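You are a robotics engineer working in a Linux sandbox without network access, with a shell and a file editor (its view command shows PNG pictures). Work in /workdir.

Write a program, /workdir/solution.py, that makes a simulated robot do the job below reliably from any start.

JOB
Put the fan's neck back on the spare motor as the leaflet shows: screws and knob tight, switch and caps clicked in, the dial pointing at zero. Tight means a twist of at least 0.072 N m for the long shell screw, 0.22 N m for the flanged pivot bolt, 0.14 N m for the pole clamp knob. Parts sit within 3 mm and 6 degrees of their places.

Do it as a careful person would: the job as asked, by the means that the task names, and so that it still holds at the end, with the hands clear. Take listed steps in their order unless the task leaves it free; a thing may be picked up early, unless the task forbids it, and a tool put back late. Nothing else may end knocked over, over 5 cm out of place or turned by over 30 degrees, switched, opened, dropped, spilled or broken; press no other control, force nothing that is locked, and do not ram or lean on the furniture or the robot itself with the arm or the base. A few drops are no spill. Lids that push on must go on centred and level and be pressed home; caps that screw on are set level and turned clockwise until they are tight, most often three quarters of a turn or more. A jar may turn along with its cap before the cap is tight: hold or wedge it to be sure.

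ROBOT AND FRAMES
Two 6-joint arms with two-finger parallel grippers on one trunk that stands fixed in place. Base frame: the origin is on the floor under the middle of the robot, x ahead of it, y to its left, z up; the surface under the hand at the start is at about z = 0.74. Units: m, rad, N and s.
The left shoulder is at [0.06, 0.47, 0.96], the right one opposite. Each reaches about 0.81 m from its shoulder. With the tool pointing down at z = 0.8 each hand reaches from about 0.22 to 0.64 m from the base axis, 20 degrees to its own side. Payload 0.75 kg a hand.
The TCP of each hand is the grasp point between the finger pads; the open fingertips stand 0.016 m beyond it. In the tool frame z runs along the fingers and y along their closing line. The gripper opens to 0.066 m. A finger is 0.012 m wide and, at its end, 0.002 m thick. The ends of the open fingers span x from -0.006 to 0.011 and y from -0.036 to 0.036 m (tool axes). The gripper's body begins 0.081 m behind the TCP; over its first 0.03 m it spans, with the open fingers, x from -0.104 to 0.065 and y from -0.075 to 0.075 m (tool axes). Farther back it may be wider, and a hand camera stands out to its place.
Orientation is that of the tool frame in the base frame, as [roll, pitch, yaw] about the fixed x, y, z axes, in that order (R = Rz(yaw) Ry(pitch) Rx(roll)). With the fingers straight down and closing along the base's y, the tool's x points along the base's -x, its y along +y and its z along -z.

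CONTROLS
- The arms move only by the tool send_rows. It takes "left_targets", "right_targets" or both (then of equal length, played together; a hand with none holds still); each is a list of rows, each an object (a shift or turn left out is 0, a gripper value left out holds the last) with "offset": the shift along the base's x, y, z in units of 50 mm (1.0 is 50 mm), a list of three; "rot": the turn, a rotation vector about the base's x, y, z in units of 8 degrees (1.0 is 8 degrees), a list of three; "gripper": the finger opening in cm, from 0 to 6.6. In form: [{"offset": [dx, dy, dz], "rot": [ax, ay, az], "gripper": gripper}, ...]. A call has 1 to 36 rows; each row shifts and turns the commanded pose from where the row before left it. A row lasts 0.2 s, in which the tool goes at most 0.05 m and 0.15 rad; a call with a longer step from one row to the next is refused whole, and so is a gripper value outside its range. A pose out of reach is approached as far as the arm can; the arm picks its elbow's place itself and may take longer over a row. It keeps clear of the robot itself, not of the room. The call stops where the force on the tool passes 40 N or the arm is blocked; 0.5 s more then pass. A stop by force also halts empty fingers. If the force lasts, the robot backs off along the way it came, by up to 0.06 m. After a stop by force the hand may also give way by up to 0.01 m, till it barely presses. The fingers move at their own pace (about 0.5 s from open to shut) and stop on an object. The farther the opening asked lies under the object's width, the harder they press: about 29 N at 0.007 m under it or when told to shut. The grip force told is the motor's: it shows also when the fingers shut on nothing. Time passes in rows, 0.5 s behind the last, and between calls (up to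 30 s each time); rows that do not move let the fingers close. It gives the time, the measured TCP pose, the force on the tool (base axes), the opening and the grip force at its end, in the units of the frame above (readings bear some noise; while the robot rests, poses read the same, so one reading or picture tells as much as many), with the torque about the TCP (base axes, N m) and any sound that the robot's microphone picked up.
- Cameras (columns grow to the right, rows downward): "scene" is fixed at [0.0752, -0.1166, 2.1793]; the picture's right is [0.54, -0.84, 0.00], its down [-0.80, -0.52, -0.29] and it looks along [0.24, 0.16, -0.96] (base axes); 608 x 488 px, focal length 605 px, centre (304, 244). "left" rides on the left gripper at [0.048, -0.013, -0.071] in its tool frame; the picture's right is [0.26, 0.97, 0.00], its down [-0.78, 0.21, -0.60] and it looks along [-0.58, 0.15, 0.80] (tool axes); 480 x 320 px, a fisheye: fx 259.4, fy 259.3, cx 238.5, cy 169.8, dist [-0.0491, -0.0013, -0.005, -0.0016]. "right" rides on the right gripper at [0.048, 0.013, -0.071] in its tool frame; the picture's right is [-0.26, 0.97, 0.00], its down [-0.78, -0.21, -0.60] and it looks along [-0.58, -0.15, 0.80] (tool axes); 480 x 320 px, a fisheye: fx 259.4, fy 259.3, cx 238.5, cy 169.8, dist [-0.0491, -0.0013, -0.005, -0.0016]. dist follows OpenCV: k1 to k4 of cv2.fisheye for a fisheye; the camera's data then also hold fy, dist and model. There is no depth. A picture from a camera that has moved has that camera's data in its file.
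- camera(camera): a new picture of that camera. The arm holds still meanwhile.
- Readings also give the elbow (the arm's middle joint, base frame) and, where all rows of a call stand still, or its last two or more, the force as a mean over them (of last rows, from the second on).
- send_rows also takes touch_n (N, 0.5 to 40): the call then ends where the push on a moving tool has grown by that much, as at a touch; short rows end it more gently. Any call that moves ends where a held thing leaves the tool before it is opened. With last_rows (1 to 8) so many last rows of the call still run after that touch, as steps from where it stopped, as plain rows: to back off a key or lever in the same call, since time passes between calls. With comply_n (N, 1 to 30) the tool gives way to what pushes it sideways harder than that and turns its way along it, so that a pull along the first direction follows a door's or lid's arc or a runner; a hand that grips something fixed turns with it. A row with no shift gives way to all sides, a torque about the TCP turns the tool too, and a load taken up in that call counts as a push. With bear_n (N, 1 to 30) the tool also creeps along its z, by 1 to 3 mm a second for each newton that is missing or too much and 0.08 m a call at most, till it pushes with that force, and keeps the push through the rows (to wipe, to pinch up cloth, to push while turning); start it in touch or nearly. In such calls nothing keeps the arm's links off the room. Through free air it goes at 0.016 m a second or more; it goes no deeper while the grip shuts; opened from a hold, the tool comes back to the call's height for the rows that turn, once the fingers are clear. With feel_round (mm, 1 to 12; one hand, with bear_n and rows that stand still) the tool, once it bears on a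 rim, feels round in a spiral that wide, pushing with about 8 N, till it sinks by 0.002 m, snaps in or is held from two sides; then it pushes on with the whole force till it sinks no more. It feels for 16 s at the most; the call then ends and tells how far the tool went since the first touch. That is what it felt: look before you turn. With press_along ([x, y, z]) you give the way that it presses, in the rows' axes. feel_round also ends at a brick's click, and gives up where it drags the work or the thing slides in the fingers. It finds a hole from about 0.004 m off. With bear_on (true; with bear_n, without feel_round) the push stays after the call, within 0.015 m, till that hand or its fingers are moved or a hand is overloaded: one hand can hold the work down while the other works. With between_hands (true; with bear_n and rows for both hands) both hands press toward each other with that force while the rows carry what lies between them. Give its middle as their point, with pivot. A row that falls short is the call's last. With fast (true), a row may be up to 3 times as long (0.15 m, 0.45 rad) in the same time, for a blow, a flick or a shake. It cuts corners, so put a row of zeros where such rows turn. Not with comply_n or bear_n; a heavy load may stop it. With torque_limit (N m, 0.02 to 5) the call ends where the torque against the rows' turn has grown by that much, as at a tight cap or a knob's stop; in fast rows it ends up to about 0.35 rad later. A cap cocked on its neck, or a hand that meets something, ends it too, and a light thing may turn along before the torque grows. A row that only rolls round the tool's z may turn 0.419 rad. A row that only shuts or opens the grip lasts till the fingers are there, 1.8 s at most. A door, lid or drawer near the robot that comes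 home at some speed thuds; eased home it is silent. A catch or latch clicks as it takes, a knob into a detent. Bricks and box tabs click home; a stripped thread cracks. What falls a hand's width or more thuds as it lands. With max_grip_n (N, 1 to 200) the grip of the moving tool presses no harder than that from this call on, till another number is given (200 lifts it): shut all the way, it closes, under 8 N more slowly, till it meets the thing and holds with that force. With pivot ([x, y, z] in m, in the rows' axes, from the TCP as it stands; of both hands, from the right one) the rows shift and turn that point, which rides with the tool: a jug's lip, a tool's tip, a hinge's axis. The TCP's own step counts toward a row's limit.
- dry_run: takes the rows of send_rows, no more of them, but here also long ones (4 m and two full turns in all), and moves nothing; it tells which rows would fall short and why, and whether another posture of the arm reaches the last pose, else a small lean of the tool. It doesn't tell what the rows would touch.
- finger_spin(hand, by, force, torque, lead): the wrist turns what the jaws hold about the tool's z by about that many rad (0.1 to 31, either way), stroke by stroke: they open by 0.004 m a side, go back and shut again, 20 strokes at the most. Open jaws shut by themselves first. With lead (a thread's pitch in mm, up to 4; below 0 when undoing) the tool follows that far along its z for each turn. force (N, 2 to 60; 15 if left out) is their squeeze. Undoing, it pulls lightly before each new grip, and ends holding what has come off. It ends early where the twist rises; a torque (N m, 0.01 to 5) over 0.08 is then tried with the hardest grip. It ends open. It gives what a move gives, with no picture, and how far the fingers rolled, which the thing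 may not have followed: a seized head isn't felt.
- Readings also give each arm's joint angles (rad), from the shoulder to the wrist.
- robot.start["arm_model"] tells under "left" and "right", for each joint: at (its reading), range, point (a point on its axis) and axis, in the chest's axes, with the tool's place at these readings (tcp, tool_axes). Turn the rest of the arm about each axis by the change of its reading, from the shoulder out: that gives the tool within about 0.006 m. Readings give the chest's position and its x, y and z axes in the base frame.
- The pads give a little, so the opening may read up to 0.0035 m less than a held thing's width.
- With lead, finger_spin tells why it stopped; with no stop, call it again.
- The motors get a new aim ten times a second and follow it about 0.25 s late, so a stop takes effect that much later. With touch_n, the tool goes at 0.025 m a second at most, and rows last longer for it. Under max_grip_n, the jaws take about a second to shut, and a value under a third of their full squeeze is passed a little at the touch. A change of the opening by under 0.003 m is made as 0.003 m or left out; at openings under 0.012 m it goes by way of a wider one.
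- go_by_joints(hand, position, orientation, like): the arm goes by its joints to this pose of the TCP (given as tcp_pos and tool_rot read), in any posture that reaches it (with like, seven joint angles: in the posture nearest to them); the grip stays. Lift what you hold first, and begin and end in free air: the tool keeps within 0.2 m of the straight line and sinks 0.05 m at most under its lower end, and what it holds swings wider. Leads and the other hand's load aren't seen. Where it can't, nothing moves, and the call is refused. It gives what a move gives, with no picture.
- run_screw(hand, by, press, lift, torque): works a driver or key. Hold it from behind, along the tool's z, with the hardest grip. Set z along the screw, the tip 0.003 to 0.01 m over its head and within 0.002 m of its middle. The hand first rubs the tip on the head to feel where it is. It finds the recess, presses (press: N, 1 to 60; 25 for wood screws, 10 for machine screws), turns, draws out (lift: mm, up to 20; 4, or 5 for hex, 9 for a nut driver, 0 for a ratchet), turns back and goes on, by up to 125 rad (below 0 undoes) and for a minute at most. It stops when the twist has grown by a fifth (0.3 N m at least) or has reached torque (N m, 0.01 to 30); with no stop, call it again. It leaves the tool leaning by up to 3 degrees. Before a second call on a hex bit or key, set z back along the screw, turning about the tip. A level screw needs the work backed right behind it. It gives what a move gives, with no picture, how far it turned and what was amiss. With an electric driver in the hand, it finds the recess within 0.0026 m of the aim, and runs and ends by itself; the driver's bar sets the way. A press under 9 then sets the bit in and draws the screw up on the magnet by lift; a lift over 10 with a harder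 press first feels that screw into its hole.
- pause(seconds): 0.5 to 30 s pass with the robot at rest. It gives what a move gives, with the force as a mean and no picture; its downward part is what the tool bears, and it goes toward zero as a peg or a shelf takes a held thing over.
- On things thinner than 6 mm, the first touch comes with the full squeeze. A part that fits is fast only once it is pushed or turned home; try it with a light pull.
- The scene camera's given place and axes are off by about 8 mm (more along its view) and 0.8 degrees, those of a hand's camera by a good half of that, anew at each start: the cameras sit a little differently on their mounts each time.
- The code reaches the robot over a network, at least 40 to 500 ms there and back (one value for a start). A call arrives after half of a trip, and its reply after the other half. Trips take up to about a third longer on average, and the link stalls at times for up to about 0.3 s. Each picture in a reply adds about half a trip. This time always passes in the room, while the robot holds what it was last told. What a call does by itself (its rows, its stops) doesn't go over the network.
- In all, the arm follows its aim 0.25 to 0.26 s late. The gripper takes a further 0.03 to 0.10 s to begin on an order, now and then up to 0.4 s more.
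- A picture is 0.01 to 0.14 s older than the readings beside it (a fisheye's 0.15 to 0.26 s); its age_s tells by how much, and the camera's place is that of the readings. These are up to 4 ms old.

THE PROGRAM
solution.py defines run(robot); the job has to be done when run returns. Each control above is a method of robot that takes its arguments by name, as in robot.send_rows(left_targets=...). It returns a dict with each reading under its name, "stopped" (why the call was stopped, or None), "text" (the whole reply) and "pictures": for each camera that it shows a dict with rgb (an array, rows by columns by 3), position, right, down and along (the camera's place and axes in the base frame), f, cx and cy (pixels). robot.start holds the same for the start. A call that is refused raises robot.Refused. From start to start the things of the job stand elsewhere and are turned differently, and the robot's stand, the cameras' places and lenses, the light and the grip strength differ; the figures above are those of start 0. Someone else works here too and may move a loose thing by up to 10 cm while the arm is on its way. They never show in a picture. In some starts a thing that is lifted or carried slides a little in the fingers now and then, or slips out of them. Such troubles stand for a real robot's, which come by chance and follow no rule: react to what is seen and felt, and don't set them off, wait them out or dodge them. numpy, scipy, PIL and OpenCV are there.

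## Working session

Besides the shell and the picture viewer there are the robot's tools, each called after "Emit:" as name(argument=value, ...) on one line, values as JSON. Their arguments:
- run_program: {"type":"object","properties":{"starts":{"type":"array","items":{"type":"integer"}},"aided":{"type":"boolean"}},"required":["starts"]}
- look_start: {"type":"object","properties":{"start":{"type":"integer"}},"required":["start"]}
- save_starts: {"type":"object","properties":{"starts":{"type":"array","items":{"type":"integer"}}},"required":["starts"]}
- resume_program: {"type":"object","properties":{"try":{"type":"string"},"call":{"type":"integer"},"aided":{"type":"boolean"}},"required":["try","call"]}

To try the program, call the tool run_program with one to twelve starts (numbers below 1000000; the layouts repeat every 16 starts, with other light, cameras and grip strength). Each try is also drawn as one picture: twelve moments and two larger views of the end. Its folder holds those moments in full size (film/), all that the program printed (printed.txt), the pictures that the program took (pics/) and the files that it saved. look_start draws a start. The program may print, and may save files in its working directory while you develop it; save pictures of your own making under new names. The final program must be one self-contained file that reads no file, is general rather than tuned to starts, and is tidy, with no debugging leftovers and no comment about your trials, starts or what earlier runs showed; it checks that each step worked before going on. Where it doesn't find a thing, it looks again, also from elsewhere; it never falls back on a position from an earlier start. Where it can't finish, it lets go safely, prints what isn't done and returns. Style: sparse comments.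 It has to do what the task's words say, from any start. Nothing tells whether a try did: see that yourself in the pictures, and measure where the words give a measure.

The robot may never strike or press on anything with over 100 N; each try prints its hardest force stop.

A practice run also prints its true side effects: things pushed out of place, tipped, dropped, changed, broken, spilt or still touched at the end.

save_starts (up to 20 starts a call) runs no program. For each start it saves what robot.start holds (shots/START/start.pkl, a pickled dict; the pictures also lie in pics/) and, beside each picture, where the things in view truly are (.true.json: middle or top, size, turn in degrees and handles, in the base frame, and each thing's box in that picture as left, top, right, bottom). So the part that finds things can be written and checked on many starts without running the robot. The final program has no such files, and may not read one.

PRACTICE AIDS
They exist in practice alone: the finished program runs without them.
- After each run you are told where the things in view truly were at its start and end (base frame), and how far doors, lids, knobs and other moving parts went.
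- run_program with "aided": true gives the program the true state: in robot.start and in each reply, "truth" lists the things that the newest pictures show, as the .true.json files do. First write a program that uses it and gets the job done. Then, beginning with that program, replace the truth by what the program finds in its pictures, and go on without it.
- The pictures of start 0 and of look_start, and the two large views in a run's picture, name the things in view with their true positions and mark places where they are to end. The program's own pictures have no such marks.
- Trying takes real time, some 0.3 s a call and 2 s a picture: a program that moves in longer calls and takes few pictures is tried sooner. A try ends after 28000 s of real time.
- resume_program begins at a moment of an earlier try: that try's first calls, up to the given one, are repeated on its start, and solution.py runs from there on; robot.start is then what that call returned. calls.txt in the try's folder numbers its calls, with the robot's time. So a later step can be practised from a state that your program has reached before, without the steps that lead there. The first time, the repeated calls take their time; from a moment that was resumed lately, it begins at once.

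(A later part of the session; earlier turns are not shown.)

Emit:
run_program(starts=[112,113,114,116,117,118,119,121,122,124,125,126], aided=true)

```text
start 112: the program ran to its end; ended at 2801 s after 2195 calls; force stops 0; side effects: neck dial is still touched; picture: runs/037_start112/film.png
truly, at the start (base frame, m): toothed tilt ring middle [0.457, -0.153, 0.744], turned -11.0 degrees; lower neck shell middle [0.422, 0.265, 0.757], turned -178.0 degrees; black capacitor middle [0.443, -0.033, 0.755], turned 148.0 degrees; orange terminal block middle [0.651, -0.177, 0.752], turned 129.0 degrees; black pole sleeve middle [0.282, 0.139, 0.756], turned 0.0 degrees; upper neck shell middle [0.369, 0.482, 0.758], turned 23.0 degrees; red fibre washer middle [0.305, -0.096, 0.742], turned -71.0 degrees; rotary speed switch middle [0.507, 0.049, 0.754], turned -71.0 degrees; long shell screw middle [0.555, -0.042, 0.766], turned -90.0 degrees; long shell screw middle [0.555, -0.07, 0.766], turned -90.0 degrees; flanged pivot bolt middle [0.441, 0.069, 0.747], turned 49.0 degrees; grey pivot cap middle [0.361, -0.179, 0.747], turned -90.0 degrees; pointer dial middle [0.364, -0.094, 0.751], turned -29.0 degrees; rubber cord bush middle [0.26, -0.222, 0.749], turned -77.0 degrees; pole clamp knob middle [0.555, -0.134, 0.769], turned -90.0 degrees; yellow cross screwdriver middle [0.519, -0.225, 0.848], turned 83.0 degrees
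truly, at the end (base frame, m): toothed tilt ring middle [0.51, 0.13, 0.802], turned 92.0 degrees; lower neck shell middle [0.429, 0.129, 0.803], turned -89.0 degrees; upper neck shell middle [0.409, 0.128, 0.834], turned -89.0 degrees; long shell screw middle [0.437, 0.164, 0.827], turned -122.0 degrees; grey pivot cap middle [0.51, 0.13, 0.823], turned -14.0 degrees; pointer dial middle [0.438, 0.129, 0.87], turned -89.0 degrees; rubber cord bush middle [0.467, 0.129, 0.856], turned -25.0 degrees; pole clamp knob middle [0.358, 0.127, 0.85], turned 1.0 degrees; new propeller middle [0.368, -0.616, 0.757], turned -40.0 degrees; yellow cross screwdriver middle [0.521, -0.226, 0.848], turned 96.0 degrees; black guard pin middle [0.391, -0.81, 0.876], turned -90.0 degrees
et('mark',s.n)>CFG.get('calls',260): raise SystemExit('limit')
                                                                                             ^^^^^^^^^^^^^^^^^^^^^^^^^
SystemExit: limit

start 113: the program ran to its end; ended at 2156 s after 1706 calls; force stops 0; side effects: none; picture: runs/037_start113/film.png
truly, at the start (base frame, m): toothed tilt ring middle [0.448, -0.105, 0.744], turned -165.0 degrees; lower neck shell middle [0.401, 0.296, 0.757], turned -85.0 degrees; black capacitor middle [0.558, 0.041, 0.755], turned 132.0 degrees; orange terminal block middle [0.471, 0.212, 0.752], turned 23.0 degrees; black pole sleeve middle [0.307, 0.102, 0.756], turned -17.0 degrees; upper neck shell middle [0.347, 0.461, 0.758], turned 145.0 degrees; red fibre washer middle [0.292, -0.098, 0.742], turned -89.0 degrees; rotary speed switch middle [0.479, -0.04, 0.771], turned -48.0 degrees; flanged pivot bolt middle [0.35, -0.188, 0.747], turned -29.0 degrees; grey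 pivot cap middle [0.451, -0.181, 0.747], turned 91.0 degrees; pointer dial middle [0.366, -0.121, 0.751], turned -176.0 degrees; pole clamp knob middle [0.592, -0.212, 0.753], turned -6.0 degrees; yellow cross screwdriver middle [0.519, -0.225, 0.848], turned 83.0 degrees
truly, at the end (base frame, m): lower neck shell middle [0.429, 0.131, 0.803], turned -91.0 degrees; black pole sleeve middle [0.365, 0.133, 0.816], turned 89.0 degrees; upper neck shell middle [0.408, 0.132, 0.834], turned -91.0 degrees; red fibre washer middle [0.51, 0.13, 0.818], turned -45.0 degrees; rotary speed switch middle [0.438, 0.131, 0.827], turned -91.0 degrees; long shell screw middle [0.438, 0.166, 0.827], turned -135.0 degrees; long shell screw middle [0.437, 0.096, 0.827], turned 74.0 degrees; flanged pivot bolt middle [0.51, 0.13, 0.811], turned -161.0 degrees; grey pivot cap middle [0.451, -0.181, 0.747], turned 91.0 degrees; pointer dial middle [0.366, -0.121, 0.751], turned -176.0 degrees; rubber cord bush middle [0.283, 0.075, 0.748], turned -48.0 degrees; pole clamp knob middle [0.592, -0.212, 0.753], turned -6.0 degrees; yellow cross screwdriver middle [0.519, -0.226, 0.848], turned 84.0 degrees; leaflet middle [0.663, 0.468, 0.873], turned -89.0 degrees
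et('mark',s.n)>CFG.get('calls',260): raise SystemExit('limit')
                                                                                             ^^^^^^^^^^^^^^^^^^^^^^^^^
SystemExit: limit

start 114: the program ran to its end; ended at 2958 s after 2030 calls; force stops 0; side effects: neck dial is still touched; picture: runs/037_start114/film.png
truly, at the start (base frame, m): toothed tilt ring middle [0.543, 0.132, 0.744], turned -62.0 degrees; lower neck shell middle [0.484, 0.416, 0.757], turned -75.0 degrees; black capacitor middle [0.344, -0.026, 0.755], turned -145.0 degrees; orange terminal block middle [0.395, -0.008, 0.752], turned 124.0 degrees; black pole sleeve middle [0.338, 0.413, 0.756], turned 9.0 degrees; upper neck shell middle [0.416, 0.599, 0.758], turned 66.0 degrees; red fibre washer middle [0.347, 0.028, 0.742], turned -106.0 degrees; rotary speed switch middle [0.462, 0.123, 0.754], turned -151.0 degrees; long shell screw middle [0.555, 0.058, 0.766], turned -90.0 degrees; long shell screw middle [0.555, 0.03, 0.766], turned -90.0 degrees; flanged pivot bolt middle [0.506, 0.143, 0.747], turned 95.0 degrees; grey pivot cap middle [0.447, -0.219, 0.747], turned -53.0 degrees; pointer dial middle [0.474, -0.054, 0.751], turned -176.0 degrees; rubber cord bush middle [0.27, 0.153, 0.749], turned -150.0 degrees; pole clamp knob middle [0.604, -0.101, 0.753], turned -80.0 degrees; yellow cross screwdriver middle [0.519, -0.125, 0.848], turned 83.0 degrees
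truly, at the end (base frame, m): toothed tilt ring middle [0.51, 0.23, 0.802], turned -31.0 degrees; lower neck shell middle [0.429, 0.228, 0.803], turned -89.0 degrees; black pole sleeve middle [0.363, 0.227, 0.816], turned 91.0 degrees; upper neck shell middle [0.409, 0.228, 0.834], turned -89.0 degrees; long shell screw middle [0.438, 0.263, 0.827], turned -87.0 degrees; long shell screw middle [0.439, 0.193, 0.827], turned 68.0 degrees; grey pivot cap middle [0.51, 0.23, 0.823], turned 23.0 degrees; pointer dial middle [0.439, 0.229, 0.858], turned -89.0 degrees; rubber cord bush middle [0.467, 0.228, 0.856], turned -119.0 degrees; pole clamp knob middle [0.358, 0.227, 0.85], turned -149.0 degrees; new propeller middle [0.368, -0.516, 0.757], turned -40.0 degrees; black guard pin middle [0.391, -0.71, 0.876], turned -90.0 degrees; yellow cross screwdriver middle [0.519, -0.125, 0.848], turned 82.0 degrees; cracked propeller middle [0.458, -0.829, 0.874], turned -70.0 degrees; small rear guard middle [0.465, -0.82, 0.855], turned -90.0 degrees; small guard nut middle [0.455, -0.82, 0.842], turned -90.0 degrees
et('mark',s.n)>CFG.get('calls',260): raise SystemExit('limit')
                                                                                             ^^^^^^^^^^^^^^^^^^^^^^^^^
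SystemExit: limit

start 116: the program ran to its end; ended at 2208 s after 1860 calls; force stops 0; side effects: neck dial is still touched; picture: runs/037_start116/film.png
truly, at the start (base frame, m): toothed tilt ring middle [0.348, -0.101, 0.744], turned -146.0 degrees; lower neck shell middle [0.429, 0.473, 0.757], turned 18.0 degrees; black capacitor middle [0.302, 0.246, 0.755], turned -19.0 degrees; orange terminal block middle [0.466, -0.066, 0.752], turned -158.0 degrees; black pole sleeve middle [0.285, 0.352, 0.756], turned -16.0 degrees; upper neck shell middle [0.46, 0.652, 0.758], turned 91.0 degrees; red fibre washer middle [0.329, -0.028, 0.742], turned -75.0 degrees; rotary speed switch middle [0.483, 0.164, 0.754], turned -4.0 degrees; flanged pivot bolt middle [0.313, 0.07, 0.747], turned -145.0 degrees; grey pivot cap middle [0.411, 0.038, 0.747], turned 62.0 degrees; pointer dial middle [0.399, 0.107, 0.751], turned -79.0 degrees; rubber cord bush middle [0.532, 0.241, 0.749], turned -175.0 degrees; pole clamp knob middle [0.507, 0.113, 0.753], turned -10.0 degrees; yellow cross screwdriver middle [0.519, -0.025, 0.848], turned 83.0 degrees; new propeller middle [0.368, -0.416, 0.757], turned -40.0 degrees
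truly, at the end (base frame, m): toothed tilt ring middle [0.509, 0.33, 0.802], turned -43.0 degrees; lower neck shell middle [0.429, 0.331, 0.803], turned -91.0 degrees; upper neck shell middle [0.409, 0.331, 0.834], turned -91.0 degrees; long shell screw middle [0.438, 0.366, 0.827], turned 7.0 degrees; grey pivot cap middle [0.51, 0.33, 0.823], turned 120.0 degrees; pointer dial middle [0.437, 0.33, 0.896], turned -90.0 degrees; rubber cord bush middle [0.467, 0.33, 0.856], turned -165.0 degrees; pole clamp knob middle [0.358, 0.331, 0.85], turned -1.0 degrees; black guard pin middle [0.391, -0.61, 0.876], turned -90.0 degrees; new propeller middle [0.368, -0.416, 0.757], turned -40.0 degrees; cracked propeller middle [0.458, -0.729, 0.874], turned -70.0 degrees; small rear guard middle [0.465, -0.72, 0.855], turned -90.0 degrees; small guard nut middle [0.455, -0.72, 0.842], turned -90.0 degrees; yellow cross screwdriver middle [0.522, -0.023, 0.848], turned 126.0 degrees; black guard pin middle [0.582, -0.72, 0.876], turned -90.0 degrees
et('mark',s.n)>CFG.get('calls',260): raise SystemExit('limit')
                                                                                             ^^^^^^^^^^^^^^^^^^^^^^^^^
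SystemExit: limit

start 117: the program ran to its end; ended at 1589 s after 1157 calls; force stops 0; side effects: neck driver is still touched; picture: runs/037_start117/film.png
truly, at the start (base frame, m): toothed tilt ring middle [0.304, -0.081, 0.744], turned 172.0 degrees; lower neck shell middle [0.396, 0.304, 0.757], turned -92.0 degrees; black capacitor middle [0.427, -0.306, 0.755], turned 100.0 degrees; orange terminal block middle [0.515, 0.048, 0.752], turned 177.0 degrees; black pole sleeve middle [0.31, 0.212, 0.756], turned 105.0 degrees; upper neck shell middle [0.43, 0.453, 0.758], turned 58.0 degrees; red fibre washer middle [0.322, -0.14, 0.747], turned -113.0 degrees; rotary speed switch middle [0.474, -0.047, 0.754], turned 62.0 degrees; flanged pivot bolt middle [0.376, 0.124, 0.757], turned -104.0 degrees; grey pivot cap middle [0.399, -0.101, 0.747], turned -168.0 degrees; pointer dial middle [0.435, -0.234, 0.751], turned -80.0 degrees; rubber cord bush middle [0.483, -0.139, 0.749], turned -112.0 degrees; pole clamp knob middle [0.632, -0.196, 0.753], turned 147.0 degrees; yellow cross screwdriver middle [0.519, -0.225, 0.848], turned 83.0 degrees
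truly, at the end (base frame, m): toothed tilt ring middle [0.511, 0.129, 0.802], turned -142.0 degrees; lower neck shell middle [0.43, 0.129, 0.803], turned -90.0 degrees; upper neck shell middle [0.409, 0.128, 0.834], turned -89.0 degrees; red fibre washer middle [0.322, -0.14, 0.747], turned -113.0 degrees; rotary speed switch middle [0.438, 0.129, 0.827], turned 91.0 degrees; long shell screw middle [0.438, 0.164, 0.827], turned -55.0 degrees; long shell screw middle [0.439, 0.094, 0.828], turned -6.0 degrees; grey pivot cap middle [0.399, -0.101, 0.747], turned -168.0 degrees; pointer dial middle [0.435, -0.234, 0.751], turned -80.0 degrees; rubber cord bush middle [0.483, -0.139, 0.749], turned -112.0 degrees; pole clamp knob middle [0.632, -0.196, 0.753], turned 147.0 degrees; yellow cross screwdriver middle [0.436, 0.165, 0.953], turned -120.0 degrees; new propeller middle [0.368, -0.616, 0.757], turned -40.0 degrees
et('mark',s.n)>CFG.get('calls',260): raise SystemExit('limit')
                                                                                             ^^^^^^^^^^^^^^^^^^^^^^^^^
SystemExit: limit

start 118: the program ran to its end; ended at 2300 s after 1867 calls; force stops 0; side effects: neck dial is still touched; picture: runs/037_start118/film.png
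truly, at the start (base frame, m): toothed tilt ring middle [0.316, 0.069, 0.744], turned -115.0 degrees; lower neck shell middle [0.373, 0.45, 0.757], turned 99.0 degrees; black capacitor middle [0.268, 0.267, 0.755], turned -115.0 degrees; orange terminal block middle [0.455, -0.203, 0.752], turned 57.0 degrees; black pole sleeve middle [0.525, 0.158, 0.756], turned -43.0 degrees; upper neck shell middle [0.394, 0.613, 0.758], turned -6.0 degrees; red fibre washer middle [0.229, 0.063, 0.742], turned -56.0 degrees; rotary speed switch middle [0.416, 0.143, 0.754], turned -143.0 degrees; long shell screw middle [0.505, 0.108, 0.766], turned -90.0 degrees; long shell screw middle [0.505, 0.08, 0.766], turned -90.0 degrees; flanged pivot bolt middle [0.514, -0.055, 0.747], turned -165.0 degrees; grey pivot cap middle [0.362, -0.182, 0.747], turned 143.0 degrees; pointer dial middle [0.409, 0.031, 0.751], turned -112.0 degrees; rubber cord bush middle [0.297, 0.158, 0.755], turned 26.0 degrees; pole clamp knob middle [0.443, 0.028, 0.759], turned -131.0 degrees; yellow cross screwdriver middle [0.469, -0.075, 0.848], turned 83.0 degrees
truly, at the end (base frame, m): toothed tilt ring middle [0.46, 0.28, 0.802], turned -69.0 degrees; lower neck shell middle [0.379, 0.279, 0.803], turned -90.0 degrees; black pole sleeve middle [0.315, 0.279, 0.816], turned -90.0 degrees; upper neck shell middle [0.359, 0.28, 0.834], turned -90.0 degrees; long shell screw middle [0.388, 0.314, 0.827], turned -104.0 degrees; grey pivot cap middle [0.46, 0.28, 0.823], turned -143.0 degrees; pointer dial middle [0.388, 0.279, 0.862], turned -90.0 degrees; rubber cord bush middle [0.417, 0.28, 0.856], turned 55.0 degrees; pole clamp knob middle [0.308, 0.28, 0.85], turned 134.0 degrees; black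 guard pin middle [0.341, -0.66, 0.876], turned -90.0 degrees; new propeller middle [0.318, -0.466, 0.757], turned -40.0 degrees; cracked propeller middle [0.408, -0.779, 0.874], turned -70.0 degrees; small rear guard middle [0.415, -0.77, 0.855], turned -90.0 degrees; small guard nut middle [0.405, -0.77, 0.842], turned -90.0 degrees; yellow cross screwdriver middle [0.469, -0.076, 0.848], turned 76.0 degrees; black guard pin middle [0.532, -0.77, 0.876], turned -90.0 degrees
et('mark',s.n)>CFG.get('calls',260): raise SystemExit('limit')
                                                                                             ^^^^^^^^^^^^^^^^^^^^^^^^^
SystemExit: limit

start 119: the program ran to its end; ended at 2399 s after 1947 calls; force stops 0; side effects: neck dial is still touched; picture: runs/037_start119/film.png
truly, at the start (base frame, m): toothed tilt ring middle [0.298, 0.03, 0.744], turned -64.0 degrees; lower neck shell middle [0.412, 0.389, 0.757], turned 90.0 degrees; black capacitor middle [0.454, -0.03, 0.755], turned -50.0 degrees; orange terminal block middle [0.441, 0.087, 0.752], turned 76.0 degrees; black pole sleeve middle [0.396, 0.021, 0.756], turned 86.0 degrees; upper neck shell middle [0.439, 0.626, 0.758], turned -145.0 degrees; red fibre washer middle [0.271, -0.096, 0.742], turned -62.0 degrees; rotary speed switch middle [0.518, 0.112, 0.754], turned 90.0 degrees; long shell screw middle [0.555, 0.058, 0.766], turned -90.0 degrees; long shell screw middle [0.555, 0.03, 0.766], turned -90.0 degrees; flanged pivot bolt middle [0.408, 0.101, 0.755], turned -7.0 degrees; grey pivot cap middle [0.361, -0.043, 0.747], turned -80.0 degrees; pointer dial middle [0.458, -0.167, 0.751], turned 1.0 degrees; rubber cord bush middle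 [0.289, 0.131, 0.749], turned -165.0 degrees; pole clamp knob middle [0.644, -0.033, 0.753], turned 115.0 degrees; yellow cross screwdriver middle [0.519, -0.125, 0.848], turned 83.0 degrees
truly, at the end (base frame, m): toothed tilt ring middle [0.51, 0.23, 0.802], turned -3.0 degrees; lower neck shell middle [0.429, 0.23, 0.803], turned -91.0 degrees; upper neck shell middle [0.409, 0.23, 0.834], turned -91.0 degrees; long shell screw middle [0.439, 0.265, 0.827], turned -89.0 degrees; grey pivot cap middle [0.51, 0.23, 0.823], turned -34.0 degrees; pointer dial middle [0.439, 0.229, 0.869], turned -91.0 degrees; rubber cord bush middle [0.467, 0.229, 0.856], turned -141.0 degrees; pole clamp knob middle [0.358, 0.23, 0.85], turned 127.0 degrees; new propeller middle [0.368, -0.516, 0.757], turned -40.0 degrees; black guard pin middle [0.391, -0.71, 0.876], turned -90.0 degrees; yellow cross screwdriver middle [0.519, -0.126, 0.848], turned 85.0 degrees; cracked propeller middle [0.458, -0.829, 0.874], turned -70.0 degrees; small rear guard middle [0.465, -0.82, 0.855], turned -90.0 degrees; small guard nut middle [0.455, -0.82, 0.842], turned -90.0 degrees
et('mark',s.n)>CFG.get('calls',260): raise SystemExit('limit')
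                                                                                             ^^^^^^^^^^^^^^^^^^^^^^^^^
SystemExit: limit

start 121: the program ran to its end; ended at 2240 s after 1772 calls; force stops 0; side effects: none; picture: runs/037_start121/film.png
truly, at the start (base frame, m): toothed tilt ring middle [0.367, -0.167, 0.744], turned 95.0 degrees; lower neck shell middle [0.396, 0.461, 0.757], turned -82.0 degrees; black capacitor middle [0.578, 0.051, 0.755], turned -94.0 degrees; orange terminal block middle [0.487, -0.168, 0.752], turned -123.0 degrees; black pole sleeve middle [0.356, 0.361, 0.756], turned 87.0 degrees; upper neck shell middle [0.419, 0.655, 0.758], turned -67.0 degrees; red fibre washer middle [0.328, -0.03, 0.742], turned -77.0 degrees; rotary speed switch middle [0.438, 0.2, 0.754], turned 4.0 degrees; flanged pivot bolt middle [0.264, -0.096, 0.747], turned 158.0 degrees; grey pivot cap middle [0.296, 0.083, 0.747], turned 63.0 degrees; pointer dial middle [0.425, 0.108, 0.751], turned -66.0 degrees; rubber cord bush middle [0.477, 0.011, 0.749], turned -108.0 degrees; pole clamp knob middle [0.578, -0.035, 0.753], turned 175.0 degrees; yellow cross screwdriver middle [0.469, -0.075, 0.848], turned 83.0 degrees
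truly, at the end (base frame, m): toothed tilt ring middle [0.459, 0.28, 0.802], turned 137.0 degrees; lower neck shell middle [0.379, 0.281, 0.803], turned -91.0 degrees; upper neck shell middle [0.359, 0.282, 0.834], turned -91.0 degrees; long shell screw middle [0.388, 0.316, 0.827], turned -53.0 degrees; long shell screw middle [0.387, 0.246, 0.827], turned -108.0 degrees; grey pivot cap middle [0.46, 0.28, 0.823], turned 123.0 degrees; pointer dial middle [0.387, 0.281, 0.858], turned -93.0 degrees; rubber cord bush middle [0.417, 0.281, 0.856], turned -19.0 degrees; pole clamp knob middle [0.308, 0.283, 0.85], turned -91.0 degrees; new propeller middle [0.318, -0.466, 0.757], turned -40.0 degrees; cracked propeller middle [0.408, -0.779, 0.874], turned -70.0 degrees; small rear guard middle [0.415, -0.77, 0.855], turned -90.0 degrees; small guard nut middle [0.405, -0.77, 0.842], turned -90.0 degrees; yellow cross screwdriver middle [0.469, -0.076, 0.848], turned 76.0 degrees; black guard pin middle [0.532, -0.77, 0.876], turned -90.0 degrees; black guard pin middle [0.342, -0.88, 0.876], turned -90.0 degrees
et('mark',s.n)>CFG.get('calls',260): raise SystemExit('limit')
                                                                                             ^^^^^^^^^^^^^^^^^^^^^^^^^
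SystemExit: limit

start 122: the program ran to its end; ended at 2658 s after 2038 calls; force stops 5, the hardest at 49 N; side effects: neck dial is still touched; picture: runs/037_start122/film.png
truly, at the start (base frame, m): toothed tilt ring middle [0.445, -0.339, 0.744], turned 69.0 degrees; lower neck shell middle [0.355, 0.249, 0.757], turned 26.0 degrees; black capacitor middle [0.615, -0.196, 0.755], turned 129.0 degrees; orange terminal block middle [0.478, -0.075, 0.752], turned 114.0 degrees; black pole sleeve middle [0.635, -0.059, 0.756], turned 90.0 degrees; upper neck shell middle [0.431, 0.461, 0.758], turned 110.0 degrees; red fibre washer middle [0.267, -0.186, 0.742], turned -80.0 degrees; rotary speed switch middle [0.467, -0.017, 0.754], turned -23.0 degrees; long shell screw middle [0.555, -0.092, 0.766], turned -90.0 degrees; long shell screw middle [0.555, -0.12, 0.766], turned -90.0 degrees; flanged pivot bolt middle [0.324, -0.081, 0.747], turned 3.0 degrees; grey pivot cap middle [0.323, -0.328, 0.747], turned 98.0 degrees; pointer dial middle [0.467, -0.172, 0.751], turned -6.0 degrees; rubber cord bush middle [0.417, -0.097, 0.749], turned -174.0 degrees; pole clamp knob middle [0.596, -0.257, 0.753], turned 165.0 degrees; yellow cross screwdriver middle [0.519, -0.275, 0.848], turned 83.0 degrees
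truly, at the end (base frame, m): toothed tilt ring middle [0.511, 0.08, 0.802], turned -22.0 degrees; lower neck shell middle [0.429, 0.08, 0.803], turned -90.0 degrees; black pole sleeve middle [0.613, -0.076, 0.756], turned 104.0 degrees; upper neck shell middle [0.409, 0.081, 0.834], turned -91.0 degrees; long shell screw middle [0.438, 0.115, 0.827], turned -75.0 degrees; long shell screw middle [0.438, 0.045, 0.827], turned -69.0 degrees; grey pivot cap middle [0.51, 0.08, 0.823], turned 172.0 degrees; pointer dial middle [0.438, 0.081, 0.9], turned -91.0 degrees; rubber cord bush middle [0.467, 0.08, 0.856], turned -135.0 degrees; pole clamp knob middle [0.358, 0.082, 0.85], turned 133.0 degrees; new propeller middle [0.368, -0.666, 0.757], turned -40.0 degrees; yellow cross screwdriver middle [0.519, -0.276, 0.848], turned 89.0 degrees; black guard pin middle [0.391, -0.86, 0.876], turned -90.0 degrees; leaflet middle [0.674, 0.445, 0.873], turned -82.0 degrees
FAILED sleeve the right arm was stopped
et('mark',s.n)>CFG.get('calls',260): raise SystemExit('limit')
                                                                                             ^^^^^^^^^^^^^^^^^^^^^^^^^
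SystemExit: limit

start 124: the program ran to its end; ended at 3050 s after 2457 calls; force stops 2, the hardest at 40 N; side effects: none; picture: runs/037_start124/film.png
truly, at the start (base frame, m): toothed tilt ring middle [0.296, -0.024, 0.744], turned 44.0 degrees; lower neck shell middle [0.416, 0.333, 0.757], turned -118.0 degrees; black capacitor middle [0.49, -0.031, 0.755], turned -98.0 degrees; orange terminal block middle [0.303, 0.2, 0.752], turned 54.0 degrees; black pole sleeve middle [0.628, 0.032, 0.756], turned -171.0 degrees; upper neck shell middle [0.361, 0.579, 0.758], turned -83.0 degrees; red fibre washer middle [0.38, -0.013, 0.742], turned -93.0 degrees; rotary speed switch middle [0.498, 0.118, 0.754], turned 153.0 degrees; long shell screw middle [0.555, 0.008, 0.766], turned -90.0 degrees; long shell screw middle [0.555, -0.02, 0.766], turned -90.0 degrees; flanged pivot bolt middle [0.321, 0.035, 0.749], turned -100.0 degrees; grey pivot cap middle [0.442, -0.158, 0.747], turned -41.0 degrees; pointer dial middle [0.404, -0.072, 0.751], turned -119.0 degrees; rubber cord bush middle [0.403, -0.266, 0.749], turned -106.0 degrees; pole clamp knob middle [0.638, -0.11, 0.753], turned -64.0 degrees; yellow cross screwdriver middle [0.519, -0.175, 0.848], turned 83.0 degrees
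truly, at the end (base frame, m): toothed tilt ring middle [0.51, 0.179, 0.802], turned 105.0 degrees; lower neck shell middle [0.429, 0.18, 0.803], turned -90.0 degrees; upper neck shell middle [0.408, 0.18, 0.834], turned -90.0 degrees; long shell screw middle [0.438, 0.215, 0.827], turned 60.0 degrees; long shell screw middle [0.437, 0.145, 0.827], turned -138.0 degrees; grey pivot cap middle [0.51, 0.18, 0.823], turned 34.0 degrees; pointer dial middle [0.438, 0.18, 0.858], turned -93.0 degrees; rubber cord bush middle [0.466, 0.18, 0.856], turned -47.0 degrees; pole clamp knob middle [0.357, 0.18, 0.85], turned 0.0 degrees; new propeller middle [0.368, -0.566, 0.757], turned -40.0 degrees; yellow cross screwdriver middle [0.52, -0.173, 0.848], turned 100.0 degrees; leaflet middle [0.656, 0.563, 0.873], turned -88.0 degrees; cracked propeller middle [0.458, -0.879, 0.874], turned -70.0 degrees
et('mark',s.n)>CFG.get('calls',260): raise SystemExit('limit')
                                                                                             ^^^^^^^^^^^^^^^^^^^^^^^^^
SystemExit: limit

start 125: the program ran to its end; ended at 2186 s after 1662 calls; force stops 5, the hardest at 40 N; side effects: neck dial is still touched; picture: runs/037_start125/film.png
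truly, at the start (base frame, m): toothed tilt ring middle [0.695, -0.307, 0.744], turned -5.0 degrees; lower neck shell middle [0.494, 0.167, 0.757], turned -82.0 degrees; black capacitor middle [0.384, -0.395, 0.755], turned 152.0 degrees; orange terminal block middle [0.328, 0.12, 0.752], turned 139.0 degrees; black pole sleeve middle [0.663, -0.205, 0.756], turned -48.0 degrees; upper neck shell middle [0.404, 0.382, 0.758], turned 144.0 degrees; red fibre washer middle [0.334, -0.329, 0.742], turned -103.0 degrees; rotary speed switch middle [0.484, -0.085, 0.754], turned -2.0 degrees; long shell screw middle [0.555, -0.142, 0.766], turned -90.0 degrees; long shell screw middle [0.555, -0.17, 0.766], turned -90.0 degrees; grey pivot cap middle [0.385, -0.244, 0.747], turned 70.0 degrees; pointer dial middle [0.5, -0.264, 0.751], turned 38.0 degrees; rubber cord bush middle [0.521, -0.136, 0.749], turned 126.0 degrees; pole clamp knob middle [0.482, -0.19, 0.753], turned 154.0 degrees; yellow cross screwdriver middle [0.519, -0.325, 0.848], turned 83.0 degrees
truly, at the end (base frame, m): toothed tilt ring middle [0.51, 0.03, 0.802], turned -21.0 degrees; lower neck shell middle [0.429, 0.032, 0.803], turned -91.0 degrees; black pole sleeve middle [0.363, 0.033, 0.816], turned -91.0 degrees; upper neck shell middle [0.409, 0.032, 0.834], turned -91.0 degrees; long shell screw middle [0.438, 0.067, 0.828], turned 1.0 degrees; long shell screw middle [0.396, -0.041, 0.743], turned 122.0 degrees; grey pivot cap middle [0.51, 0.03, 0.823], turned -36.0 degrees; pointer dial middle [0.438, 0.032, 0.858], turned -91.0 degrees; rubber cord bush middle [0.467, 0.031, 0.856], turned 171.0 degrees; pole clamp knob middle [0.358, 0.032, 0.85], turned 178.0 degrees; yellow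 cross screwdriver middle [0.519, -0.325, 0.848], turned 89.0 degrees; new propeller middle [0.368, -0.716, 0.757], turned -40.0 degrees
FAILED screw2 that lies out of reach
et('mark',s.n)>CFG.get('calls',260): raise SystemExit('limit')
                                                                                             ^^^^^^^^^^^^^^^^^^^^^^^^^
SystemExit: limit

start 126: the program ran to its end; ended at 2458 s after 2056 calls; force stops 0; side effects: none; picture: runs/037_start126/film.png
truly, at the start (base frame, m): toothed tilt ring middle [0.347, -0.323, 0.744], turned 141.0 degrees; lower neck shell middle [0.423, 0.301, 0.757], turned 161.0 degrees; black capacitor middle [0.568, 0.009, 0.755], turned 92.0 degrees; orange terminal block middle [0.289, 0.163, 0.752], turned 127.0 degrees; black pole sleeve middle [0.448, -0.385, 0.756], turned 113.0 degrees; upper neck shell middle [0.472, 0.559, 0.758], turned -120.0 degrees; red fibre washer middle [0.443, -0.14, 0.742], turned -83.0 degrees; rotary speed switch middle [0.473, 0.048, 0.754], turned -173.0 degrees; flanged pivot bolt middle [0.405, -0.259, 0.747], turned -166.0 degrees; grey pivot cap middle [0.268, -0.076, 0.747], turned -19.0 degrees; pointer dial middle [0.424, -0.085, 0.751], turned -84.0 degrees; rubber cord bush middle [0.519, 0.004, 0.749], turned 130.0 degrees; pole clamp knob middle [0.65, -0.16, 0.753], turned 57.0 degrees; yellow cross screwdriver middle [0.519, -0.225, 0.848], turned 83.0 degrees
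truly, at the end (base frame, m): toothed tilt ring middle [0.51, 0.131, 0.802], turned -119.0 degrees; lower neck shell middle [0.429, 0.13, 0.803], turned -90.0 degrees; upper neck shell middle [0.409, 0.131, 0.834], turned -90.0 degrees; long shell screw middle [0.438, 0.165, 0.827], turned -150.0 degrees; long shell screw middle [0.438, 0.095, 0.827], turned -111.0 degrees; grey pivot cap middle [0.51, 0.13, 0.823], turned 41.0 degrees; pointer dial middle [0.438, 0.13, 0.858], turned -93.0 degrees; rubber cord bush middle [0.467, 0.13, 0.856], turned 131.0 degrees; pole clamp knob middle [0.358, 0.131, 0.85], turned 132.0 degrees; new propeller middle [0.368, -0.616, 0.757], turned -40.0 degrees; yellow cross screwdriver middle [0.521, -0.226, 0.848], turned 98.0 degrees; black guard pin middle [0.391, -0.81, 0.876], turned -90.0 degrees; leaflet middle [0.716, 0.443, 0.873], turned -90.0 degrees
et('mark',s.n)>CFG.get('calls',260): raise SystemExit('limit')
                                                                                             ^^^^^^^^^^^^^^^^^^^^^^^^^
SystemExit: limit
```

```bash
cd /workdir; for s in 112 113 114 116 117 118 119 121 122 124 125 126; do echo "$s $(grep 'RESULT switch' runs/037_start$s/log.txt | cut -d' ' -f5-) | $(grep 'STEP dial' runs/037_start$s/log.txt) | $(grep 'STEP end' runs/037_start$s/log.txt) | $(sed -n '/STEP dial/,$p' runs/037_start$s/log.txt | grep -o 'heard.*' | tr '\n' ' ')"; done; W=150 dev/L 037_start121 "STEP dial" | head -40
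```

```text
112 est-true 0.3,-1.1,-0.2 tilt 0/0 yaw -90/91.0 | 1794 2396s STEP dial real 2658 cpu 117 | 2195 2801s STEP end real 3329 cpu 127 | 
113 est-true -0.4,0.7,-0.1 tilt 0/0 yaw -90/-91.0 |  | 1695 2156s STEP end real 2306 cpu 131 | 
114 est-true -0.7,-0.5,-0.4 tilt 0/0 yaw -89/89.0 | 1628 2451s STEP dial real 2785 cpu 104 | 2029 2958s STEP end real 3533 cpu 115 | 
116 est-true 0.4,0.5,-0.4 tilt 0/0 yaw -92/90.0 | 1449 1806s STEP dial real 2199 cpu 79 | 1850 2208s STEP end real 2767 cpu 88 | 
117 est-true -0.4,0.6,0.0 tilt 0/0 yaw -89/91.0 |  | 1156 1589s STEP end real 1971 cpu 88 | 
118 est-true -0.0,0.8,-0.0 tilt 1/0 yaw -91/90.0 | 1466 1914s STEP dial real 2205 cpu 109 | 1867 2300s STEP end real 2706 cpu 117 | 
119 est-true -0.3,1.1,-0.7 tilt 0/0 yaw -89/90.0 | 1546 1981s STEP dial real 2192 cpu 90 | 1947 2399s STEP end real 2719 cpu 101 | 
121 est-true -0.1,-0.0,-0.1 tilt 0/0 yaw -90/90.0 | 1371 1818s STEP dial real 2158 cpu 84 | 1772 2239s STEP end real 2729 cpu 94 | 
122 est-true -0.2,0.9,-0.3 tilt 0/0 yaw -91/89.0 | 1637 2260s STEP dial real 2354 cpu 139 | 2038 2658s STEP end real 2940 cpu 150 | 
124 est-true -1.2,0.1,-0.2 tilt 0/0 yaw -90/90.0 | 2056 2650s STEP dial real 3003 cpu 159 | 2457 3050s STEP end real 3726 cpu 169 | 
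125 est-true 0.0,-0.1,-0.2 tilt 0/0 yaw -89/91.0 | 1261 1755s STEP dial real 2099 cpu 88 | 1662 2186s STEP end real 2633 cpu 96 | 
126 est-true -1.9,0.2,-0.5 tilt 0/0 yaw -90/89.0 | 1655 2071s STEP dial real 2325 cpu 119 | 2056 2458s STEP end real 2870 cpu 130 | 
1371 1818s STEP dial real 2158 cpu 84
1371 1818s route dial 0.03 left direct tilt 1 slope 1 w 6 open 13
1374 1825s refine dial n 323 score 0.02 moved -1.5,-0.5,-0.0 0.0,-0.0,-1.6 est-true -28.5,-42.7,0.9 tilt 1/0 yaw 111/-70.0
1374 1825s TROUBLE the dial isn't where it was
1386 1841s route dial 0.01 left direct tilt 0 slope 0 w 6 open 13
1389 1845s refine dial n 325 score 0.47 moved 0.7,0.3,-0.3 -0.6,0.5,1.3 est-true 0.6,0.6,0.7 tilt 0/0 yaw 111/-70.0
1393 1850s gripped -0.1,0.2,-0.5 rot 0.1,-0.0,0.2 F -4.3,3.9,5.1 w 6.7 z 30.7
1395 1851s grasp dial n 211 score 0.50 moved -0.1,0.5,-0.2 -0.8,-0.5,0.4 est-true 1.0,-0.3,0.7 tilt 1/0 yaw 112/-69.0
1398 1856s grasp dial n 212 score 0.52 moved 0.0,0.0,-0.1 -0.5,0.1,-0.1 est-true 0.6,0.9,-0.5 tilt 1/1 yaw 89/-91.0
1398 1856s refine upper shell n 296 score 0.60 moved 0.3,2.2,-0.0 0.2,0.1,-0.5 est-true -0.4,0.7,0.1 tilt 0/0 yaw -1/-91.0
1412 1869s inserted 1.2,-1.1,1.5 rot 0.4,-0.2,-0.5 F 3.3,-2.1,9.9 w 6.7 z 138.6
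1418 1874s inserted 0.2,-0.5,-0.8 rot 0.4,-0.1,-0.5 F 3.9,-2.3,4.2 w 6.7 z 136.3
1422 1878s refine dial n 324 score 0.54 moved 0.4,-0.7,-0.4 -0.5,0.3,-0.1 est-true 0.2,0.6,-0.6 tilt 1/0 yaw 89/-92.0
1422 1878s refine dial n 324 score 0.55 moved 0.5,-0.8,-0.8 -1.4,0.8,-0.6 est-true 0.2,0.5,-1.0 tilt 2/0 yaw 89/-92.0
1437 1894s inserted 1.3,-1.1,-0.3 rot -0.6,-1.0,-0.4 F -1.7,3.1,6.4 w 0.0 z 144.4
1440 1898s route dial 0.04 left direct tilt 1 slope -0 w 6 open 13
1443 1902s refine dial n 322 score 0.57 moved 0.6,0.1,-0.3 -0.1,0.2,-2.0 est-true 0.8,0.7,-0.9 tilt 1/0 yaw 87/-93.0
1451 1910s gripped -0.2,-0.1,-0.9 rot -0.1,0.5,0.4 F 0.4,-0.1,4.7 w 7.0 z 135.7
1453 1912s grasp dial n 229 score 0.46 moved 0.2,-0.6,0.2 -1.3,-0.7,0.6 est-true 0.4,1.1,-0.3 tilt 2/1 yaw 88/-93.0
1456 1914s grasp dial n 218 score 0.45 moved 0.0,-0.0,-0.0 -0.0,0.4,0.3 est-true 0.3,1.0,-0.2 tilt 1/2 yaw 90/-91.0
1456 1914s refine upper shell n 299 score 0.56 moved 0.1,-0.5,0.1 -0.1,-0.0,0.1 est-true -0.3,0.2,0.2 tilt 0/0 yaw -1/-91.0
1465 1923s inserted 1.2,-1.1,1.0 rot 0.1,0.1,0.2 F 0.6,0.2,13.3 w 6.7 z 137.3
1470 1927s inserted 0.4,-0.8,-0.9 rot 0.3,0.1,0.3 F 5.7,-3.1,9.0 w 6.7 z 135.4
1474 1930s refine dial n 326 score 0.47 moved 0.4,-0.8,-0.7 -0.4,0.2,0.3 est-true 0.1,0.1,-0.7 tilt 1/0 yaw 90/-90.0
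1474 1930s refine dial n 266 score 0.52 moved 1.5,-3.7,-7.0 0.6,-2.2,1.0 est-true 1.3,-2.8,-7.0 tilt 2/0 yaw 90/-90.0
1489 1947s inserted 0.8,-0.7,-0.2 rot -0.6,-0.7,0.1 F -6.0,3.5,3.5 w 0.0 z 144.6
1492 1951s route dial 0.04 left direct tilt 1 slope -0 w 6 open 13
1495 1955s refine dial n 322 score 0.51 moved 0.2,0.4,-0.3 -0.1,0.4,0.6 est-true 0.4,0.5,-1.0 tilt 1/0 yaw 90/-91.0
1505 1965s gripped -0.1,0.5,-0.3 rot 0.7,0.2,0.2 F -3.3,2.6,1.1 w 7.0 z 136.2
1507 1967s grasp dial n 226 score 0.48 moved 0.3,-0.2,0.1 -1.3,-1.0,0.1 est-true 0.8,-0.1,0.3 tilt 2/1 yaw 90/-90.0
1510 1969s grasp dial n 242 score 0.42 moved 0.0,-0.0,-0.0 -0.6,0.7,0.4 est-true 0.5,0.4,-1.2 tilt 1/1 yaw 90/-91.0
1510 1969s refine upper shell n 296 score 0.60 moved -0.2,0.2,-0.1 -0.2,-0.0,0.1 est-true -0.5,0.4,0.1 tilt 0/0 yaw -1/-91.0
1521 1980s inserted 1.2,-1.4,0.5 rot -0.2,-0.2,0.3 F 2.5,-1.4,10.6 w 6.7 z 137.4
1528 1985s inserted 1.1,-0.9,-0.7 rot -0.1,-0.2,0.4 F 3.8,-3.4,5.4 w 6.7 z 136.3
1532 1990s refine dial n 326 score 0.51 moved 1.0,-1.1,0.1 -0.4,0.6,0.3 est-true 0.6,0.1,-0.1 tilt 1/0 yaw 90/-91.0
1532 1990s refine dial n 278 score 0.49 moved 1.0,-1.1,0.4 0.6,1.4,0.6 est-true 0.6,0.2,0.3 tilt 1/0 yaw 90/-91.0
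1548 2008s inserted 1.8,-0.5,-0.3 rot -0.6,-1.0,0.3 F 1.9,-2.1,10.8 w 0.0 z 144.4
1551 2012s route dial 0.05 left direct tilt 1 slope -1 w 6 open 13
1554 2016s refine dial n 322 score 0.56 moved -0.2,0.4,-0.5 -0.1,0.0,-2.4 est-true 0.4,0.5,-0.6 tilt 1/0 yaw 87/-93.0
1568 2029s gripped -0.5,-0.3,0.2 rot 0.6,0.4,0.1 F -7.8,3.8,1.6 w 7.0 z 137.1
```

```bash
cd /workdir; cat dev/g6.py; for s in 97 98 99 100 101 102 103 104 107 108 109 111; do echo "$s $(grep 'seen switch' runs/035_start$s/log.txt | cut -d' ' -f8-) $(grep 'RESULT switch' runs/035_start$s/log.txt | cut -d' ' -f7-) | $(sed -n '/STEP dial/,$p' runs/035_start$s/log.txt | grep -o 'heard.*' | tr '\n' ' ')"; done; W=150 dev/L 037_start121 "STEP switch" "STEP terminal" | grep -v "lower"
```

```text
import pickle,sys,glob,re
import numpy as np
for d in sorted(glob.glob('/workdir/runs/%s_start*'%sys.argv[1])):
    S=pickle.load(open(d+'/state_end.pkl','rb')); L=open(d+'/log.txt').read()
    seg=L[L.find('STEP dial'):] if 'STEP dial' in L else ''
    print(d.split('start')[-1],'snap' if 'snap' in seg else '----',*['%s %s %s/%s;'%(t['name'][-8:],np.round(np.array(t['centre'])[2:]*1000,1),t['yaw'],t['tilt']) for t in S['truth'] if re.search(sys.argv[2],t['name'])])
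97 tilt 0/0 yaw 42/-48.0 tilt 0/0 yaw -0/0.0 | 
98 tilt 90/90 yaw 57/-151.0 tilt 0/0 yaw 1/90.0 | 
99 tilt 90/90 yaw 103/141.0 tilt 0/0 yaw 0/-91.0 | heard: snap 
100 tilt 90/90 yaw 23/-4.0 tilt 0/0 yaw -2/-90.0 | heard: snap 
101 tilt 90/90 yaw 104/62.0 tilt 0/0 yaw 0/180.0 | 
102 tilt 90/90 yaw -93/-143.0 tilt 0/0 yaw -0/90.0 | 
103 tilt 90/90 yaw 60/90.0 tilt 1/0 yaw 1/-91.0 | heard: snap 
104 tilt 90/90 yaw 163/52.0 tilt 1/0 yaw -1/-91.0 | heard: snap 
107 tilt 90/90 yaw 33/128.0 tilt 0/0 yaw 1/-89.0 | heard: snap 
108 tilt 90/90 yaw 78/153.0 tilt 0/0 yaw -0/91.0 | 
109 tilt 90/90 yaw 74/-2.0 tilt 0/0 yaw -0/180.0 | 
111 tilt 90/90 yaw -179/-146.0 tilt 0/0 yaw -0/90.0 | 
171 289s STEP switch real 447 cpu 37
171 289s route switch 1.43 left via tilt 12 slope -10 w 28 open 38
175 302s refine switch n 205 score 0.47 moved 0.0,0.3,-0.0 0.1,-0.5,0.3 est-true -0.2,0.3,-0.3 tilt 89/90 yaw 11/4.0
183 310s gripped 0.1,-0.8,0.6 rot -0.2,-0.2,0.2 F -1.0,-0.2,5.6 w 28.7 z 24.7
185 312s grasp switch n 243 score 0.53 moved -0.3,-0.0,-0.4 -8.8,0.3,-0.3 est-true -1.1,-0.2,-0.7 tilt 89/90 yaw 57/-86.0
197 327s refine switch n 227 score 0.56 moved 0.4,0.4,-0.0 0.0,-0.0,1.3 est-true -0.3,-0.2,-0.3 tilt 90/90 yaw 74/46.0
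197 327s route switch 2.11 left direct tilt 45 slope -0 w 28 open 34
200 333s refine switch n 203 score 0.64 moved 0.6,1.5,0.5 0.4,-0.3,-1.0 est-true 0.2,1.3,0.3 tilt 90/90 yaw 55/46.0
207 340s gripped 1.4,-1.1,0.3 rot -0.3,-0.5,-0.0 F -9.2,6.4,4.9 w 26.7 z 25.8
209 342s grasp switch n 229 score 0.59 moved -0.7,-0.9,-0.1 0.3,0.5,-0.3 est-true 0.6,0.6,-0.0 tilt 90/90 yaw 104/-21.0
213 353s grasp switch n 228 score 0.63 moved 0.1,0.2,-0.4 0.2,-0.2,0.2 est-true 0.3,0.9,0.4 tilt 0/1 yaw -90/90.0
229 367s inserted 0.5,0.3,0.6 rot 0.2,0.7,0.2 F -4.4,0.7,11.3 w 26.7 z 83.5
231 369s TEXT heard: snap
232 370s inserted 0.3,0.4,-0.5 rot 0.3,0.7,0.0 F -8.9,2.7,9.8 w 27.0 z 82.4
235 374s RESULT switch est-true -0.1,-0.0,-0.1 tilt 0/0 yaw -90/90.0
235 374s STEP terminal real 526 cpu 44
```

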